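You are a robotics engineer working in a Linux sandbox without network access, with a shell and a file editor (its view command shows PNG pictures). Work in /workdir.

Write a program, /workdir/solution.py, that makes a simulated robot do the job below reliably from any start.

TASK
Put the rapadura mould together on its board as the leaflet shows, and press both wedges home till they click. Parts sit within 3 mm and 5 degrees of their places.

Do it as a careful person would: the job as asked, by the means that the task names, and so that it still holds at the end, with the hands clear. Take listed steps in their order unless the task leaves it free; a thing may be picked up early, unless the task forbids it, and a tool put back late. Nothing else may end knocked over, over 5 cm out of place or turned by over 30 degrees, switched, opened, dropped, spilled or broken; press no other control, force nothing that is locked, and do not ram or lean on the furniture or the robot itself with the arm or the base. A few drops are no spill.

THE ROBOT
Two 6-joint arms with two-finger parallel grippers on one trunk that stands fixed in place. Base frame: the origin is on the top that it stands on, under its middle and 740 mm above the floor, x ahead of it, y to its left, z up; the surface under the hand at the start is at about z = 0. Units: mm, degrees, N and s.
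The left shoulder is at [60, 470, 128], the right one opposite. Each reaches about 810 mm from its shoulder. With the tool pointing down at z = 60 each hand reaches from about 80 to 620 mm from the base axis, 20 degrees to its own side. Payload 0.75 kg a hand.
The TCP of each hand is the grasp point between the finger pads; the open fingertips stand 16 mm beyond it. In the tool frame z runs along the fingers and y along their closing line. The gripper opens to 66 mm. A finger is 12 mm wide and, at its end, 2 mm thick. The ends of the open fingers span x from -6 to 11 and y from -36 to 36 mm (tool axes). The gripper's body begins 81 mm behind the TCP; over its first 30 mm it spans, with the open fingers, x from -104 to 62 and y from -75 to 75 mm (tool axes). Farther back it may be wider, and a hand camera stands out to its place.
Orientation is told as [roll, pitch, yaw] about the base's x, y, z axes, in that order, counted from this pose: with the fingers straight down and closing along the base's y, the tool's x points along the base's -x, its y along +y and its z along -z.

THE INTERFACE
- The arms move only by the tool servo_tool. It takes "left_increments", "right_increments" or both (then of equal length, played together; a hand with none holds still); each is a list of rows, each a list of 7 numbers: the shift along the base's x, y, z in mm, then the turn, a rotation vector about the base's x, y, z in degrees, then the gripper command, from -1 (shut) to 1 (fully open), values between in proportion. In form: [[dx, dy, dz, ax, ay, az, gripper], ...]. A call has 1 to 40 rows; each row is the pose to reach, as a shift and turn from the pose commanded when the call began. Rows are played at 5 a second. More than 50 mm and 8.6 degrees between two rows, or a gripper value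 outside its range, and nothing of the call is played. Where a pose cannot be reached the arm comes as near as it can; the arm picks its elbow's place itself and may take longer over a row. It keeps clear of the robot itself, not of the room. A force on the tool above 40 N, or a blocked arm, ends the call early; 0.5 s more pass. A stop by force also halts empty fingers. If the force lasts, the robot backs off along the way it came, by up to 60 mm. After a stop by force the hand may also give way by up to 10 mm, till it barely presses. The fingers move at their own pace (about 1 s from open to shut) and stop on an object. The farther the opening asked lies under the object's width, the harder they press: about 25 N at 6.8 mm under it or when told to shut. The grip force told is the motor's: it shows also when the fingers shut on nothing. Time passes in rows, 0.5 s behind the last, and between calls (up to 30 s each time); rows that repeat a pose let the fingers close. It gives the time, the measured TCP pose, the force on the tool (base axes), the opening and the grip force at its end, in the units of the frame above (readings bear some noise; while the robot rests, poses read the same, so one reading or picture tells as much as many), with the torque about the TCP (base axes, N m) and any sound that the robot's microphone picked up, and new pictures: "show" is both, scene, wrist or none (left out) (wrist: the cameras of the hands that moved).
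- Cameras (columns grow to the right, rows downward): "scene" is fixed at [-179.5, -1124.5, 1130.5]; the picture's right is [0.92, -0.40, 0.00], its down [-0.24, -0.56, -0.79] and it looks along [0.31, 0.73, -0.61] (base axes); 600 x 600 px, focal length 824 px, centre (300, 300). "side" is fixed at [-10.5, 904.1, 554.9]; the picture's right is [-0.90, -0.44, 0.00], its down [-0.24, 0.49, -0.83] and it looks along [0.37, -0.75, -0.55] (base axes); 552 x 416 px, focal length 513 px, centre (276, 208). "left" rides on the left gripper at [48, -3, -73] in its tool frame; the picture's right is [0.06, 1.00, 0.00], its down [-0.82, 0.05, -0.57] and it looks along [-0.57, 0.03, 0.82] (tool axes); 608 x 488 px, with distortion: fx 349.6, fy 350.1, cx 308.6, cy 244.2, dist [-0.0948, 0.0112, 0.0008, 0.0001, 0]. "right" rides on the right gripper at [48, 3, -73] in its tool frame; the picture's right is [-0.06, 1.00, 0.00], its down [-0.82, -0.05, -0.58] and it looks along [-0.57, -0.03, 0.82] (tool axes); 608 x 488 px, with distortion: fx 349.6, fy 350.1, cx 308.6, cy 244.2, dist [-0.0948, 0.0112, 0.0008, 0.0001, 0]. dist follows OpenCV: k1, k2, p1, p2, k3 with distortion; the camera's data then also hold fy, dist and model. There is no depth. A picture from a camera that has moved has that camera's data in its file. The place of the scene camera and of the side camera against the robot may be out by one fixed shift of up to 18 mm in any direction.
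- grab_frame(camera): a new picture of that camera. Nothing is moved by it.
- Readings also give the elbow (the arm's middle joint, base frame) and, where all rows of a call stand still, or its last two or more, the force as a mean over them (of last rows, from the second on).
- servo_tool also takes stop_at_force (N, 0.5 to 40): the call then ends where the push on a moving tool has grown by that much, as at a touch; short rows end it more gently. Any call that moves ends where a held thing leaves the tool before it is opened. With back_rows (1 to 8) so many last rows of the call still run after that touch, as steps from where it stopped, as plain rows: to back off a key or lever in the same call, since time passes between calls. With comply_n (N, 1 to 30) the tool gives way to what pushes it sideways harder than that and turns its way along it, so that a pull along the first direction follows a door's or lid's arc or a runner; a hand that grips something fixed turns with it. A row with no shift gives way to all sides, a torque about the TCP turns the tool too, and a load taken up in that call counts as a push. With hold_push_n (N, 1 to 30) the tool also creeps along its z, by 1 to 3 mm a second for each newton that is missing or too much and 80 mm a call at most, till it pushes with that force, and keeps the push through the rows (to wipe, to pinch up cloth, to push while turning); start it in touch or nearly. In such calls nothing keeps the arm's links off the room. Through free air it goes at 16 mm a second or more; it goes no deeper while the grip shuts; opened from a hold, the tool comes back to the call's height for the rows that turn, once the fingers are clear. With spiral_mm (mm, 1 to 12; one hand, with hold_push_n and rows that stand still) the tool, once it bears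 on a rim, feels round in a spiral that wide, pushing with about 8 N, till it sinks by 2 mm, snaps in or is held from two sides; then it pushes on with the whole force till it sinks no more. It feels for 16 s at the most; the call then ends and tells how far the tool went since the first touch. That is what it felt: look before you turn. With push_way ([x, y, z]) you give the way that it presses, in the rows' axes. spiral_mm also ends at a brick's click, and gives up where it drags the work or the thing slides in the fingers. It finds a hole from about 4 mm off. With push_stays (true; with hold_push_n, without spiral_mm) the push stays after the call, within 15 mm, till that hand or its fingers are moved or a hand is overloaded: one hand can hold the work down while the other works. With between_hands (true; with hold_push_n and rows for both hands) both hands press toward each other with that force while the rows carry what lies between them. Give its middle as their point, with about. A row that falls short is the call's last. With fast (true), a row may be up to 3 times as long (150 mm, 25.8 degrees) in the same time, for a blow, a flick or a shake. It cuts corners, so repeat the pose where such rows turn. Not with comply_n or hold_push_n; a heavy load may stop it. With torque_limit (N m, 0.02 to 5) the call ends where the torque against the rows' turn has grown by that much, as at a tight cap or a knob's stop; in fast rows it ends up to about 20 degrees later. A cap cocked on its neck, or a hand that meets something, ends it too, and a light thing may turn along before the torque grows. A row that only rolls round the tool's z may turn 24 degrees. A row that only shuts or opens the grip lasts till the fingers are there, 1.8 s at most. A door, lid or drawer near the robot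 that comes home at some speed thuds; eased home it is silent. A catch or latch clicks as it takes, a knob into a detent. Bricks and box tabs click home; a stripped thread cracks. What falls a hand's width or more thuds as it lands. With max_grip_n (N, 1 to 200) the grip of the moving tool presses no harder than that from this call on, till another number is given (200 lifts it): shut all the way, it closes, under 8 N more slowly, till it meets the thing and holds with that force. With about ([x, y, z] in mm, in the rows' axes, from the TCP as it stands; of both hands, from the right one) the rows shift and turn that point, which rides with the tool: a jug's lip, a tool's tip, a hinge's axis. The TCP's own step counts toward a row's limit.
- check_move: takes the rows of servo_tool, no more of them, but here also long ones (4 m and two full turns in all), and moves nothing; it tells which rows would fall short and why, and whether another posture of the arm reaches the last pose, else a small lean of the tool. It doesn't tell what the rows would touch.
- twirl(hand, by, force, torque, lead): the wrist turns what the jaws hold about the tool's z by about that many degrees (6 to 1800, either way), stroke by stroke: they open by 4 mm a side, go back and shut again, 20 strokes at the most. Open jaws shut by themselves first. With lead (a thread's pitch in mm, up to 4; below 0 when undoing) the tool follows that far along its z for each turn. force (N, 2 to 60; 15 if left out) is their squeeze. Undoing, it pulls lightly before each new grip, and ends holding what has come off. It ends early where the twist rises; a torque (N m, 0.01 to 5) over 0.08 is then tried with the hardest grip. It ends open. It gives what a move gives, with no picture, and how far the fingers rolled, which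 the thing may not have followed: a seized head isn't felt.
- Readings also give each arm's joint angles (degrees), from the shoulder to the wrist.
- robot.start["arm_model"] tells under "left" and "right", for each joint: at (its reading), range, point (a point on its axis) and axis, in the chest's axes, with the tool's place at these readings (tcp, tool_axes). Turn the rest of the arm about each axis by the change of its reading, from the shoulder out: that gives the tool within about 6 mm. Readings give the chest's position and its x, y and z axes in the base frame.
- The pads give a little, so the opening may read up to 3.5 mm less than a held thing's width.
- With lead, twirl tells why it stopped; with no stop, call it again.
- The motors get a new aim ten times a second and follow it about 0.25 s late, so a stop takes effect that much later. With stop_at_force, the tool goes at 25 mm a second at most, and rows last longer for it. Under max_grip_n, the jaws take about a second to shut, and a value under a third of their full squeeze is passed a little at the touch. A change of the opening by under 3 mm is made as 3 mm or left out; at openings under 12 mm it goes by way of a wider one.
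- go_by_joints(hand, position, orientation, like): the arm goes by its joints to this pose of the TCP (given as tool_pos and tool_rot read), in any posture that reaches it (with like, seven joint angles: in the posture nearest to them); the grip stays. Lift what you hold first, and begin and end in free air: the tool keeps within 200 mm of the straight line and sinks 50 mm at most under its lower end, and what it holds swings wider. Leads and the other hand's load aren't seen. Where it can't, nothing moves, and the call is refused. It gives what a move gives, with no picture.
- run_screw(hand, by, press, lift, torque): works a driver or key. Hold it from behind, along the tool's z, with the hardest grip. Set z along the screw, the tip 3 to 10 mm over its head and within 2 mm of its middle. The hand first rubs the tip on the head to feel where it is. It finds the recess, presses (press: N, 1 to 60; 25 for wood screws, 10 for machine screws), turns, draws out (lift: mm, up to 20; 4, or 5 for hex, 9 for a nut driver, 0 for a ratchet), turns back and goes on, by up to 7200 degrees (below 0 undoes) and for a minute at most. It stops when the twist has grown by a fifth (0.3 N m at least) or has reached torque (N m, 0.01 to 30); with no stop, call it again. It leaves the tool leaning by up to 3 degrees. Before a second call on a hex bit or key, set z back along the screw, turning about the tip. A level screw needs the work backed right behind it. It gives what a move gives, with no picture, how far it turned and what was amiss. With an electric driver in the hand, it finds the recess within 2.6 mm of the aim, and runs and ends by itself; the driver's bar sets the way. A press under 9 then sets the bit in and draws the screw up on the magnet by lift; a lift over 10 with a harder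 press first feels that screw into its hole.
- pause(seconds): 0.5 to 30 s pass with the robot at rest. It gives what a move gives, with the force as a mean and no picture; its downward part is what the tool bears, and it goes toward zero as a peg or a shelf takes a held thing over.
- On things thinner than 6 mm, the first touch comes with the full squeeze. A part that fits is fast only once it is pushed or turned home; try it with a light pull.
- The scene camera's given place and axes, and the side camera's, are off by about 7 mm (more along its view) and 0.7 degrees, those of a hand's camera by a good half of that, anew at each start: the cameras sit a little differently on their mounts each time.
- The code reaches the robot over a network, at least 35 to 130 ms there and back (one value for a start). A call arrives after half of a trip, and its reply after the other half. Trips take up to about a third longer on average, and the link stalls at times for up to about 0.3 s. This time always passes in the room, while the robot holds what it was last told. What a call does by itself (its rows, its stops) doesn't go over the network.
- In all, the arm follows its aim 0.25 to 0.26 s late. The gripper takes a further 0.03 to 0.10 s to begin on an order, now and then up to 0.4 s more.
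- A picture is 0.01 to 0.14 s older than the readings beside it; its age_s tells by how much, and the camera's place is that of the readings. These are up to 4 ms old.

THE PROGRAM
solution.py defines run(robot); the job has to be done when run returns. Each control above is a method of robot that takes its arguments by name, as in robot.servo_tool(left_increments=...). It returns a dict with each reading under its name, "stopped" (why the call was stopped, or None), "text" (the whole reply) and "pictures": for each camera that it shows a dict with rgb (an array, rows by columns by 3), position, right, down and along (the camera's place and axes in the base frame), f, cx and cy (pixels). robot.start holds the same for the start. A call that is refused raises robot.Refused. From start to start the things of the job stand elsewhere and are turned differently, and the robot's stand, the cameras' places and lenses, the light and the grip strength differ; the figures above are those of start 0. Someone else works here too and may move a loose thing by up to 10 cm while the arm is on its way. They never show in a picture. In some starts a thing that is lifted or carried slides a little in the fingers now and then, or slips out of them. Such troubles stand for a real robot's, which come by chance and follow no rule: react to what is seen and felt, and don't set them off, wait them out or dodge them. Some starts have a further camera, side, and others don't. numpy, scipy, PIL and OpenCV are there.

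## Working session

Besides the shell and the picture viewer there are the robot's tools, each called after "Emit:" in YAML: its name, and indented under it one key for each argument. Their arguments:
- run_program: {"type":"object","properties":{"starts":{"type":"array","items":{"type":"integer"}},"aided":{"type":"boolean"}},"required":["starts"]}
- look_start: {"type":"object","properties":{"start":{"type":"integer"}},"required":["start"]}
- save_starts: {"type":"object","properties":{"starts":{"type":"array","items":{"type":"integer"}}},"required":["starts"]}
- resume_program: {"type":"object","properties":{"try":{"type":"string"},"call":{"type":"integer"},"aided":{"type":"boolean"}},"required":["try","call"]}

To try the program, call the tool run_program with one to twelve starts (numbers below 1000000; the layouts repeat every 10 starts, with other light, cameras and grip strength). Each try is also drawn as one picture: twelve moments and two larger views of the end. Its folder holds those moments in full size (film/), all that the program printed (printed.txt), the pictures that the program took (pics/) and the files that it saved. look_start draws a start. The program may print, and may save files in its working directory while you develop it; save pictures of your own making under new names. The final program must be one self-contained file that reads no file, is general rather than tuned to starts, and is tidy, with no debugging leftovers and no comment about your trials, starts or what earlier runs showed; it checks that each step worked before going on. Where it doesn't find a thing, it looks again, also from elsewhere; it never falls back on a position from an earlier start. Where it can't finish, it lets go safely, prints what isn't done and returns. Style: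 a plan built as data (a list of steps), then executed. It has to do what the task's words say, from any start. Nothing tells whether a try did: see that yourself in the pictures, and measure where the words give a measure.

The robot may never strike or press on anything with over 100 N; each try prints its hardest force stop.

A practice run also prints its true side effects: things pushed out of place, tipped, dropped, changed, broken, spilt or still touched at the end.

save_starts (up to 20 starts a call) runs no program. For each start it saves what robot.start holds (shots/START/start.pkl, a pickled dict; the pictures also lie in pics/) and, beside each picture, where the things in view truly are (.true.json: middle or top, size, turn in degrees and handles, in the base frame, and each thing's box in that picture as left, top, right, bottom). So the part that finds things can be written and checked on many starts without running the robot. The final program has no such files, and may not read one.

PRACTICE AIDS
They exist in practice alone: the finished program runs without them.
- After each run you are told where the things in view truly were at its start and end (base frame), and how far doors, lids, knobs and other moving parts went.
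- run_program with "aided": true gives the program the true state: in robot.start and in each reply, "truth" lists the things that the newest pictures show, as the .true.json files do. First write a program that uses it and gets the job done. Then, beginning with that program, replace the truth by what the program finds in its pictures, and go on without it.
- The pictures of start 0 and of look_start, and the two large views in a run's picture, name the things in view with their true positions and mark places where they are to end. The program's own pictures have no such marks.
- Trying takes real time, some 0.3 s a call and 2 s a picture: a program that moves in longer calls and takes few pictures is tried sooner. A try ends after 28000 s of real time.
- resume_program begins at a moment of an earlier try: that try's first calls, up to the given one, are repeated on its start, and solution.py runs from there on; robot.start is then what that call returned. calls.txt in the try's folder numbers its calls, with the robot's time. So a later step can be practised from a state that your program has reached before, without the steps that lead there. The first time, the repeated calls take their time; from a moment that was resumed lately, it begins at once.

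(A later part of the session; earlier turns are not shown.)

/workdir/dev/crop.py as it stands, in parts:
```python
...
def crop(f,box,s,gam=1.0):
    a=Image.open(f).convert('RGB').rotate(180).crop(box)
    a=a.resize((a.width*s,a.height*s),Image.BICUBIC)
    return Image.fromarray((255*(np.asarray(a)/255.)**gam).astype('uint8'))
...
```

View /workdir/v/ends032.png

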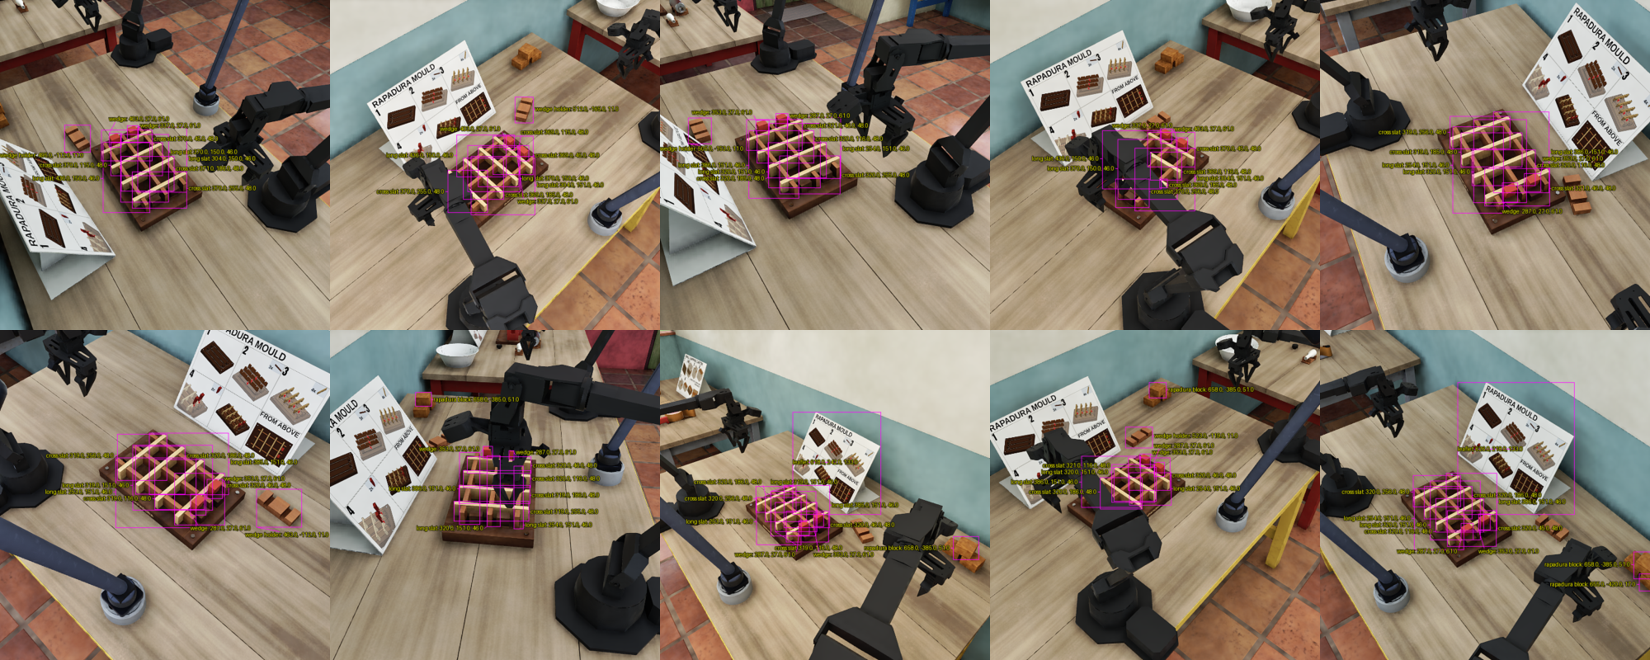

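Emit:
run_program:
  starts: [120,121,122,123,124,125,126,127,128,129,134,139]
  aided: false

```text
start 120: the program ran to its end; ended at 612 s after 409 calls; force stops 0; side effects: none; picture: runs/033_start120/film.png
truly, at the start (base frame, mm): long slat middle [391.0, 372.0, 21.0], turned -13.0 degrees; long slat middle [352.0, 455.0, 21.0], turned -6.0 degrees; long slat middle [444.0, 538.0, 21.0], turned 13.0 degrees; cross slat middle [191.0, -52.0, 18.0], turned -72.0 degrees; cross slat middle [281.0, -154.0, 18.0], turned -94.0 degrees; cross slat middle [357.0, -166.0, 18.0], turned -92.0 degrees; cross slat middle [409.0, -197.0, 18.0], turned -102.0 degrees; wedge middle [493.0, -91.0, 37.0], turned -86.0 degrees; wedge middle [497.0, -145.0, 37.0], turned -86.0 degrees; wedge holder middle [495.0, -112.0, 11.0], turned -86.0 degrees; leaflet middle [687.0, 148.0, 133.0], turned -86.0 degrees
truly, at the end (base frame, mm): long slat middle [435.0, 151.0, 46.0], turned -90.0 degrees; long slat middle [369.0, 151.0, 46.0], turned -90.0 degrees; long slat middle [303.0, 151.0, 46.0], turned -90.0 degrees; cross slat middle [369.0, 46.0, 48.0], turned 0.0 degrees; cross slat middle [370.0, 185.0, 48.0], turned 180.0 degrees; cross slat middle [369.0, 116.0, 48.0], turned 0.0 degrees; cross slat middle [369.0, 256.0, 48.0], turned -180.0 degrees; wedge middle [337.0, 27.0, 61.0], turned -90.0 degrees; wedge middle [403.0, 27.0, 61.0], turned -90.0 degrees; wedge holder middle [495.0, -111.0, 11.0], turned -86.0 degrees
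lay cross slat 4 into its notches: the cross slat has slipped out of the fingers
The mould is together, and both wedges have clicked.

start 121: the program ran to its end; ended at 526 s after 354 calls; force stops 0; side effects: none; picture: runs/033_start121/film.png
truly, at the start (base frame, mm): long slat middle [348.0, 397.0, 21.0], turned 1.0 degrees; long slat middle [351.0, 469.0, 21.0], turned 1.0 degrees; long slat middle [453.0, 532.0, 21.0], turned -6.0 degrees; cross slat middle [172.0, -160.0, 18.0], turned -122.0 degrees; cross slat middle [311.0, -138.0, 18.0], turned -108.0 degrees; cross slat middle [403.0, -197.0, 18.0], turned -91.0 degrees; cross slat middle [434.0, -160.0, 18.0], turned -90.0 degrees; wedge middle [502.0, -146.0, 37.0], turned -61.0 degrees; wedge middle [528.0, -194.0, 37.0], turned -61.0 degrees; wedge holder middle [512.0, -165.0, 11.0], turned -61.0 degrees; leaflet middle [665.0, 135.0, 133.0], turned -87.0 degrees
truly, at the end (base frame, mm): long slat middle [369.0, 150.0, 46.0], turned 90.0 degrees; long slat middle [303.0, 150.0, 46.0], turned -90.0 degrees; long slat middle [435.0, 151.0, 46.0], turned -90.0 degrees; cross slat middle [370.0, 185.0, 48.0], turned -180.0 degrees; cross slat middle [369.0, 116.0, 48.0], turned 180.0 degrees; cross slat middle [369.0, 46.0, 48.0], turned 0.0 degrees; cross slat middle [370.0, 256.0, 48.0], turned 0.0 degrees; wedge middle [403.0, 27.0, 61.0], turned -90.0 degrees; wedge middle [337.0, 27.0, 61.0], turned -90.0 degrees; wedge holder middle [512.0, -165.0, 11.0], turned -61.0 degrees
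The mould is together, and both wedges have clicked.

start 122: the program ran to its end; ended at 523 s after 355 calls; force stops 0; side effects: none; picture: runs/033_start122/film.png
truly, at the start (base frame, mm): long slat middle [341.0, 362.0, 21.0], turned 3.0 degrees; long slat middle [455.0, 434.0, 21.0], turned -13.0 degrees; long slat middle [402.0, 539.0, 21.0], turned -9.0 degrees; cross slat middle [165.0, -191.0, 18.0], turned -91.0 degrees; cross slat middle [253.0, -165.0, 18.0], turned -103.0 degrees; cross slat middle [316.0, -138.0, 18.0], turned -87.0 degrees; cross slat middle [429.0, -132.0, 18.0], turned -81.0 degrees; wedge middle [507.0, -131.0, 37.0], turned -94.0 degrees; wedge middle [503.0, -185.0, 37.0], turned -94.0 degrees; wedge holder middle [505.0, -153.0, 11.0], turned -94.0 degrees; leaflet middle [620.0, 141.0, 133.0], turned -93.0 degrees
truly, at the end (base frame, mm): long slat middle [253.0, 151.0, 46.0], turned 90.0 degrees; long slat middle [386.0, 151.0, 46.0], turned -90.0 degrees; long slat middle [319.0, 151.0, 46.0], turned -90.0 degrees; cross slat middle [320.0, 256.0, 48.0], turned 180.0 degrees; cross slat middle [319.0, 116.0, 48.0], turned -180.0 degrees; cross slat middle [319.0, 186.0, 48.0], turned 0.0 degrees; cross slat middle [319.0, 46.0, 48.0], turned 0.0 degrees; wedge middle [353.0, 27.0, 61.0], turned -90.0 degrees; wedge middle [287.0, 27.0, 61.0], turned -90.0 degrees; wedge holder middle [505.0, -153.0, 11.0], turned -94.0 degrees; rapadura block middle [658.0, -385.0, 51.0], turned -82.0 degrees
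The mould is together, and both wedges have clicked.

start 123: the program ran to its end; ended at 560 s after 364 calls; force stops 0; side effects: none; picture: runs/033_start123/film.png
truly, at the start (base frame, mm): long slat middle [328.0, 348.0, 21.0], turned -1.0 degrees; long slat middle [459.0, 423.0, 21.0], turned 8.0 degrees; long slat middle [437.0, 539.0, 21.0], turned 10.0 degrees; cross slat middle [211.0, -189.0, 18.0], turned -114.0 degrees; cross slat middle [337.0, -159.0, 18.0], turned -80.0 degrees; cross slat middle [409.0, -191.0, 18.0], turned -91.0 degrees; cross slat middle [461.0, -138.0, 18.0], turned -87.0 degrees; wedge middle [520.0, -37.0, 37.0], turned -99.0 degrees; wedge middle [512.0, -90.0, 37.0], turned -99.0 degrees; wedge holder middle [517.0, -58.0, 11.0], turned -99.0 degrees; leaflet middle [694.0, 76.0, 133.0], turned -95.0 degrees
truly, at the end (base frame, mm): long slat middle [304.0, 151.0, 46.0], turned 90.0 degrees; long slat middle [436.0, 150.0, 46.0], turned -90.0 degrees; long slat middle [370.0, 150.0, 46.0], turned -90.0 degrees; cross slat middle [370.0, 115.0, 48.0], turned 180.0 degrees; cross slat middle [370.0, 185.0, 48.0], turned 0.0 degrees; cross slat middle [370.0, 256.0, 48.0], turned 180.0 degrees; cross slat middle [370.0, 45.0, 48.0], turned 0.0 degrees; wedge middle [403.0, 27.0, 61.0], turned -90.0 degrees; wedge middle [337.0, 27.0, 61.0], turned -90.0 degrees
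The mould is together, and both wedges have clicked.

start 124: the program ran to its end; ended at 740 s after 440 calls; force stops 0; side effects: none; picture: runs/033_start124/film.png
truly, at the start (base frame, mm): long slat middle [328.0, 357.0, 21.0], turned 5.0 degrees; long slat middle [376.0, 453.0, 21.0], turned 2.0 degrees; long slat middle [341.0, 544.0, 21.0], turned 11.0 degrees; cross slat middle [99.0, -71.0, 18.0], turned -92.0 degrees; cross slat middle [168.0, -96.0, 18.0], turned -71.0 degrees; cross slat middle [273.0, -154.0, 18.0], turned -85.0 degrees; cross slat middle [392.0, -194.0, 18.0], turned -72.0 degrees; wedge middle [471.0, -8.0, 37.0], turned -108.0 degrees; wedge middle [454.0, -59.0, 37.0], turned -108.0 degrees; rapadura block middle [658.0, -385.0, 51.0], turned -82.0 degrees; rapadura block middle [655.0, -420.0, 17.0], turned -93.0 degrees; rapadura block middle [660.0, -350.0, 17.0], turned -86.0 degrees; leaflet middle [638.0, 197.0, 133.0], turned -93.0 degrees
truly, at the end (base frame, mm): long slat middle [386.0, 150.0, 46.0], turned 90.0 degrees; long slat middle [320.0, 150.0, 46.0], turned -90.0 degrees; long slat middle [254.0, 151.0, 46.0], turned -90.0 degrees; cross slat middle [319.0, 255.0, 48.0], turned 0.0 degrees; cross slat middle [321.0, 45.0, 48.0], turned 0.0 degrees; cross slat middle [320.0, 185.0, 48.0], turned -180.0 degrees; cross slat middle [320.0, 115.0, 48.0], turned 0.0 degrees; wedge middle [353.0, 27.0, 61.0], turned -90.0 degrees; wedge middle [287.0, 27.0, 61.0], turned -90.0 degrees; rapadura block middle [658.0, -385.0, 51.0], turned -82.0 degrees
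lay cross slat 1 into its notches: the cross slat has slipped out of the fingers
The mould is together, and both wedges have clicked.

start 125: the program ran to its end; ended at 709 s after 462 calls; force stops 0; side effects: none; picture: runs/033_start125/film.png
truly, at the start (base frame, mm): long slat middle [322.0, 376.0, 21.0], turned -14.0 degrees; long slat middle [395.0, 465.0, 21.0], turned -1.0 degrees; long slat middle [392.0, 523.0, 21.0], turned -2.0 degrees; cross slat middle [113.0, -142.0, 18.0], turned -90.0 degrees; cross slat middle [191.0, -143.0, 18.0], turned -83.0 degrees; cross slat middle [242.0, -133.0, 18.0], turned -88.0 degrees; cross slat middle [294.0, -141.0, 18.0], turned -80.0 degrees; wedge middle [463.0, -91.0, 37.0], turned -92.0 degrees; wedge middle [461.0, -145.0, 37.0], turned -92.0 degrees; wedge holder middle [463.0, -113.0, 11.0], turned -92.0 degrees; leaflet middle [657.0, 151.0, 133.0], turned -92.0 degrees
truly, at the end (base frame, mm): long slat middle [386.0, 151.0, 46.0], turned -90.0 degrees; long slat middle [254.0, 151.0, 46.0], turned -90.0 degrees; long slat middle [320.0, 151.0, 46.0], turned -90.0 degrees; cross slat middle [320.0, 256.0, 48.0], turned 0.0 degrees; cross slat middle [320.0, 46.0, 48.0], turned 0.0 degrees; cross slat middle [320.0, 186.0, 48.0], turned 180.0 degrees; cross slat middle [320.0, 116.0, 48.0], turned 180.0 degrees; wedge middle [353.0, 27.0, 61.0], turned -90.0 degrees; wedge middle [287.0, 27.0, 61.0], turned -90.0 degrees; wedge holder middle [463.0, -112.0, 11.0], turned -92.0 degrees; rapadura block middle [658.0, -385.0, 51.0], turned -82.0 degrees
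lay cross slat 3 into its notches: the cross slat does not go into its seat
The mould is together, and both wedges have clicked.

start 126: the program ran to its end; ended at 487 s after 329 calls; force stops 0; side effects: none; picture: runs/033_start126/film.png
truly, at the start (base frame, mm): long slat middle [354.0, 375.0, 21.0], turned 3.0 degrees; long slat middle [374.0, 442.0, 21.0], turned -1.0 degrees; long slat middle [358.0, 521.0, 21.0], turned -13.0 degrees; cross slat middle [131.0, -106.0, 18.0], turned -128.0 degrees; cross slat middle [225.0, -160.0, 18.0], turned -95.0 degrees; cross slat middle [440.0, -170.0, 18.0], turned -85.0 degrees; cross slat middle [281.0, -155.0, 18.0], turned -87.0 degrees; wedge middle [555.0, -104.0, 37.0], turned -126.0 degrees; wedge middle [524.0, -148.0, 37.0], turned -126.0 degrees; wedge holder middle [543.0, -122.0, 11.0], turned -126.0 degrees; leaflet middle [637.0, 172.0, 133.0], turned -94.0 degrees
truly, at the end (base frame, mm): long slat middle [319.0, 150.0, 46.0], turned 90.0 degrees; long slat middle [253.0, 150.0, 46.0], turned -90.0 degrees; long slat middle [386.0, 150.0, 46.0], turned -90.0 degrees; cross slat middle [319.0, 46.0, 48.0], turned 0.0 degrees; cross slat middle [319.0, 185.0, 48.0], turned 180.0 degrees; cross slat middle [320.0, 255.0, 48.0], turned 0.0 degrees; cross slat middle [319.0, 115.0, 48.0], turned 180.0 degrees; wedge middle [353.0, 27.0, 61.0], turned -90.0 degrees; wedge middle [287.0, 27.0, 61.0], turned -90.0 degrees; rapadura block middle [658.0, -385.0, 51.0], turned -82.0 degrees
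The mould is together, and both wedges have clicked.

start 127: the program ran to its end; ended at 470 s after 311 calls; force stops 0; side effects: none; picture: runs/033_start127/film.png
truly, at the start (base frame, mm): long slat middle [331.0, 375.0, 21.0], turned 0.0 degrees; long slat middle [310.0, 434.0, 21.0], turned -3.0 degrees; long slat middle [357.0, 512.0, 21.0], turned 11.0 degrees; cross slat middle [170.0, -33.0, 18.0], turned -81.0 degrees; cross slat middle [258.0, -138.0, 18.0], turned -81.0 degrees; cross slat middle [333.0, -135.0, 18.0], turned -91.0 degrees; cross slat middle [400.0, -141.0, 18.0], turned -78.0 degrees; wedge middle [488.0, -53.0, 37.0], turned -109.0 degrees; wedge middle [471.0, -104.0, 37.0], turned -109.0 degrees; rapadura block middle [658.0, -385.0, 51.0], turned -82.0 degrees; leaflet middle [618.0, 242.0, 133.0], turned -94.0 degrees; rapadura block middle [655.0, -420.0, 17.0], turned -93.0 degrees; rapadura block middle [660.0, -350.0, 17.0], turned -86.0 degrees
truly, at the end (base frame, mm): long slat middle [320.0, 151.0, 46.0], turned -90.0 degrees; long slat middle [386.0, 151.0, 46.0], turned -90.0 degrees; long slat middle [253.0, 151.0, 46.0], turned -90.0 degrees; cross slat middle [320.0, 256.0, 48.0], turned 0.0 degrees; cross slat middle [320.0, 185.0, 48.0], turned 180.0 degrees; cross slat middle [320.0, 115.0, 48.0], turned -180.0 degrees; cross slat middle [319.0, 46.0, 48.0], turned 0.0 degrees; wedge middle [353.0, 27.0, 61.0], turned -90.0 degrees; wedge middle [287.0, 27.0, 61.0], turned -90.0 degrees; leaflet middle [618.0, 242.0, 133.0], turned -94.0 degrees; rapadura block middle [658.0, -385.0, 51.0], turned -82.0 degrees
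The mould is together, and both wedges have clicked.

start 128: the program ran to its end; ended at 628 s after 422 calls; force stops 0; side effects: none; picture: runs/033_start128/film.png
truly, at the start (base frame, mm): long slat middle [311.0, 364.0, 21.0], turned 6.0 degrees; long slat middle [341.0, 437.0, 21.0], turned 0.0 degrees; long slat middle [337.0, 478.0, 21.0], turned 3.0 degrees; cross slat middle [113.0, -137.0, 18.0], turned -103.0 degrees; cross slat middle [181.0, -157.0, 18.0], turned -100.0 degrees; cross slat middle [268.0, -139.0, 18.0], turned -70.0 degrees; cross slat middle [395.0, -161.0, 18.0], turned -60.0 degrees; wedge middle [524.0, -97.0, 37.0], turned -91.0 degrees; wedge middle [523.0, -151.0, 37.0], turned -91.0 degrees; wedge holder middle [523.0, -118.0, 11.0], turned -91.0 degrees; leaflet middle [622.0, 192.0, 133.0], turned -91.0 degrees
truly, at the end (base frame, mm): long slat middle [386.0, 151.0, 46.0], turned 90.0 degrees; long slat middle [320.0, 151.0, 46.0], turned -90.0 degrees; long slat middle [254.0, 151.0, 46.0], turned -90.0 degrees; cross slat middle [320.0, 256.0, 48.0], turned -180.0 degrees; cross slat middle [320.0, 115.0, 48.0], turned 180.0 degrees; cross slat middle [320.0, 185.0, 48.0], turned 0.0 degrees; cross slat middle [320.0, 46.0, 48.0], turned 0.0 degrees; wedge middle [353.0, 27.0, 61.0], turned -90.0 degrees; wedge middle [287.0, 27.0, 61.0], turned -90.0 degrees; rapadura block middle [658.0, -385.0, 51.0], turned -82.0 degrees; wedge holder middle [523.0, -118.0, 11.0], turned -91.0 degrees
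stand long slat 3 in its groove: the long slat does not go into its seat
The mould is together, and both wedges have clicked.

start 129: the program ran to its end; ended at 571 s after 361 calls; force stops 0; side effects: none; picture: runs/033_start129/film.png
truly, at the start (base frame, mm): long slat middle [345.0, 361.0, 21.0], turned -4.0 degrees; long slat middle [309.0, 433.0, 21.0], turned -11.0 degrees; long slat middle [400.0, 531.0, 21.0], turned -3.0 degrees; cross slat middle [127.0, -67.0, 18.0], turned -72.0 degrees; cross slat middle [253.0, -155.0, 18.0], turned -88.0 degrees; cross slat middle [212.0, -152.0, 18.0], turned -88.0 degrees; cross slat middle [468.0, -107.0, 18.0], turned -110.0 degrees; wedge middle [550.0, -64.0, 37.0], turned -83.0 degrees; wedge middle [557.0, -117.0, 37.0], turned -83.0 degrees; rapadura block middle [658.0, -385.0, 51.0], turned -82.0 degrees; rapadura block middle [655.0, -420.0, 17.0], turned -93.0 degrees; leaflet middle [626.0, 218.0, 133.0], turned -85.0 degrees; rapadura block middle [660.0, -350.0, 17.0], turned -86.0 degrees
truly, at the end (base frame, mm): long slat middle [320.0, 150.0, 46.0], turned -90.0 degrees; long slat middle [386.0, 150.0, 46.0], turned -90.0 degrees; long slat middle [254.0, 150.0, 46.0], turned -90.0 degrees; cross slat middle [320.0, 255.0, 48.0], turned 0.0 degrees; cross slat middle [320.0, 185.0, 48.0], turned 180.0 degrees; cross slat middle [320.0, 115.0, 48.0], turned 0.0 degrees; cross slat middle [319.0, 45.0, 48.0], turned -180.0 degrees; wedge middle [353.0, 27.0, 61.0], turned -91.0 degrees; wedge middle [287.0, 27.0, 61.0], turned -90.0 degrees; rapadura block middle [658.0, -385.0, 51.0], turned -82.0 degrees; leaflet middle [626.0, 218.0, 133.0], turned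 -85.0 degrees; rapadura block middle [655.0, -420.0, 17.0], turned -93.0 degrees
The mould is together, and both wedges have clicked.

start 134: the program ran to its end; ended at 667 s after 412 calls; force stops 0; side effects: none; picture: runs/033_start134/film.png
truly, at the start (base frame, mm): long slat middle [328.0, 357.0, 21.0], turned 5.0 degrees; long slat middle [376.0, 453.0, 21.0], turned 2.0 degrees; long slat middle [341.0, 544.0, 21.0], turned 11.0 degrees; cross slat middle [99.0, -71.0, 18.0], turned -92.0 degrees; cross slat middle [168.0, -96.0, 18.0], turned -71.0 degrees; cross slat middle [273.0, -154.0, 18.0], turned -85.0 degrees; cross slat middle [392.0, -194.0, 18.0], turned -72.0 degrees; wedge middle [471.0, -8.0, 37.0], turned -108.0 degrees; wedge middle [454.0, -59.0, 37.0], turned -108.0 degrees; rapadura block middle [658.0, -385.0, 51.0], turned -82.0 degrees; rapadura block middle [655.0, -420.0, 17.0], turned -93.0 degrees; leaflet middle [638.0, 197.0, 133.0], turned -93.0 degrees; rapadura block middle [660.0, -350.0, 17.0], turned -86.0 degrees
truly, at the end (base frame, mm): long slat middle [385.0, 151.0, 46.0], turned 90.0 degrees; long slat middle [319.0, 151.0, 46.0], turned -90.0 degrees; long slat middle [253.0, 151.0, 46.0], turned -90.0 degrees; cross slat middle [320.0, 256.0, 48.0], turned 0.0 degrees; cross slat middle [319.0, 46.0, 48.0], turned 0.0 degrees; cross slat middle [319.0, 186.0, 48.0], turned 180.0 degrees; cross slat middle [319.0, 116.0, 48.0], turned 0.0 degrees; wedge middle [353.0, 27.0, 61.0], turned -90.0 degrees; wedge middle [287.0, 27.0, 61.0], turned -90.0 degrees; rapadura block middle [658.0, -385.0, 51.0], turned -82.0 degrees
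lay cross slat 2 into its notches: the cross slat has slipped out of the fingers
The mould is together, and both wedges have clicked.

start 139: the program ran to its end; ended at 658 s after 393 calls; force stops 0; side effects: none; picture: runs/033_start139/film.png
truly, at the start (base frame, mm): long slat middle [345.0, 361.0, 21.0], turned -4.0 degrees; long slat middle [309.0, 433.0, 21.0], turned -11.0 degrees; long slat middle [400.0, 531.0, 21.0], turned -3.0 degrees; cross slat middle [127.0, -67.0, 18.0], turned -72.0 degrees; cross slat middle [253.0, -155.0, 18.0], turned -88.0 degrees; cross slat middle [212.0, -152.0, 18.0], turned -88.0 degrees; cross slat middle [468.0, -107.0, 18.0], turned -110.0 degrees; wedge middle [550.0, -64.0, 37.0], turned -83.0 degrees; wedge middle [557.0, -117.0, 37.0], turned -83.0 degrees; leaflet middle [626.0, 218.0, 133.0], turned -85.0 degrees; rapadura block middle [658.0, -385.0, 51.0], turned -82.0 degrees; rapadura block middle [655.0, -420.0, 17.0], turned -93.0 degrees; rapadura block middle [660.0, -350.0, 17.0], turned -86.0 degrees
truly, at the end (base frame, mm): long slat middle [319.0, 151.0, 46.0], turned -90.0 degrees; long slat middle [385.0, 151.0, 46.0], turned -90.0 degrees; long slat middle [254.0, 151.0, 46.0], turned -90.0 degrees; cross slat middle [320.0, 255.0, 48.0], turned 0.0 degrees; cross slat middle [319.0, 186.0, 48.0], turned 180.0 degrees; cross slat middle [319.0, 116.0, 48.0], turned 0.0 degrees; cross slat middle [320.0, 46.0, 48.0], turned -180.0 degrees; wedge middle [353.0, 27.0, 61.0], turned -90.0 degrees; wedge middle [287.0, 27.0, 61.0], turned -90.0 degrees; rapadura block middle [658.0, -385.0, 51.0], turned -82.0 degrees; leaflet middle [626.0, 218.0, 133.0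], turned -85.0 degrees; rapadura block middle [655.0, -420.0, 17.0], turned -93.0 degrees
lay cross slat 3 into its notches: the cross slat has slipped out of the fingers
The mould is together, and both wedges have clicked.
```

```bash
cd /workdir; md5sum solution.py final_032.py runs/033_start139/solution.py; grep -nE "open\(|pickle|np\.load|imread|truth|# dev|TODO|start [0-9]" solution.py; grep -c slipped runs/03[23]_start*/printed.txt | grep -v ":0"; grep -l "does not go" runs/03[23]_start*/printed.txt; python3 - <<'EOF'
from PIL import Image
import glob
ds=sorted(glob.glob('runs/033_start*'))
M=Image.new('RGB',(4*360,3*360))
for i,d in enumerate(ds):
    f=sorted(glob.glob(d+'/film/*.png'))[-1]
    M.paste(Image.open(f).convert('RGB').crop((90,90,510,510)).resize((360,360)),(i%4*360,i//4*360))
M.save('v/ends033.png')
EOF
```

```text
e96160df4e6bf820eb574fdb1caaa1d3  solution.py
e96160df4e6bf820eb574fdb1caaa1d3  final_032.py
e96160df4e6bf820eb574fdb1caaa1d3  runs/033_start139/solution.py
runs/032_start110/printed.txt:1
runs/032_start112/printed.txt:1
runs/032_start118/printed.txt:1
runs/032_start119/printed.txt:1
runs/033_start120/printed.txt:1
runs/033_start124/printed.txt:1
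runs/033_start134/printed.txt:1
runs/033_start139/printed.txt:1
runs/032_start114/printed.txt
runs/033_start125/printed.txt
runs/033_start128/printed.txt
```

View /workdir/v/ends033.png

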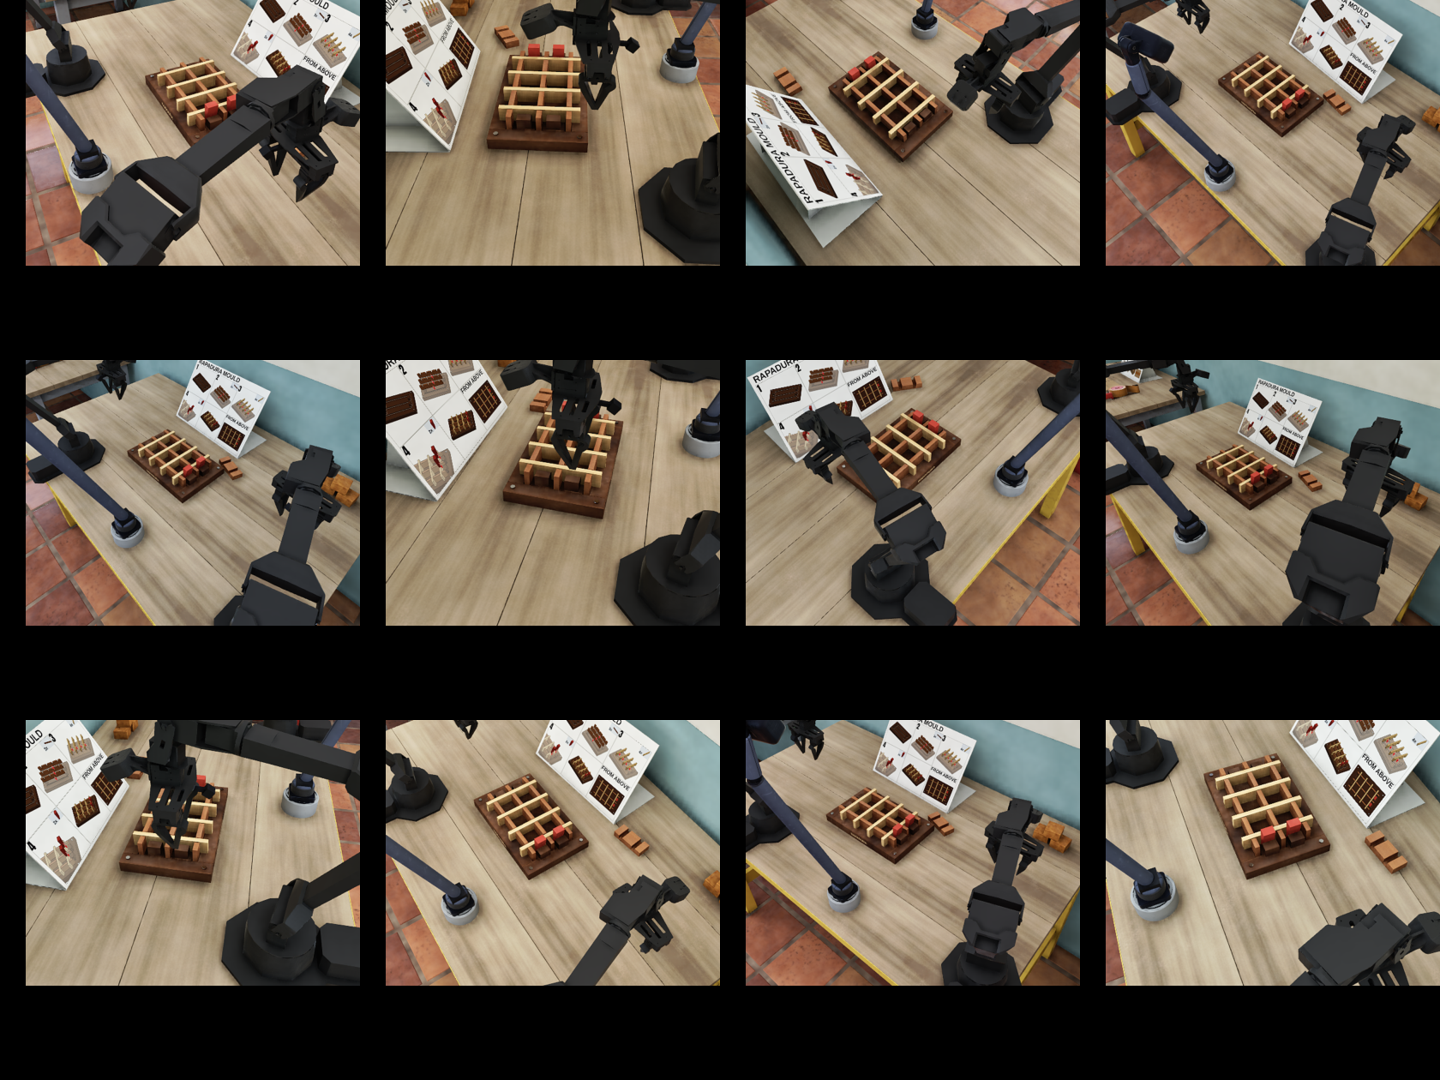

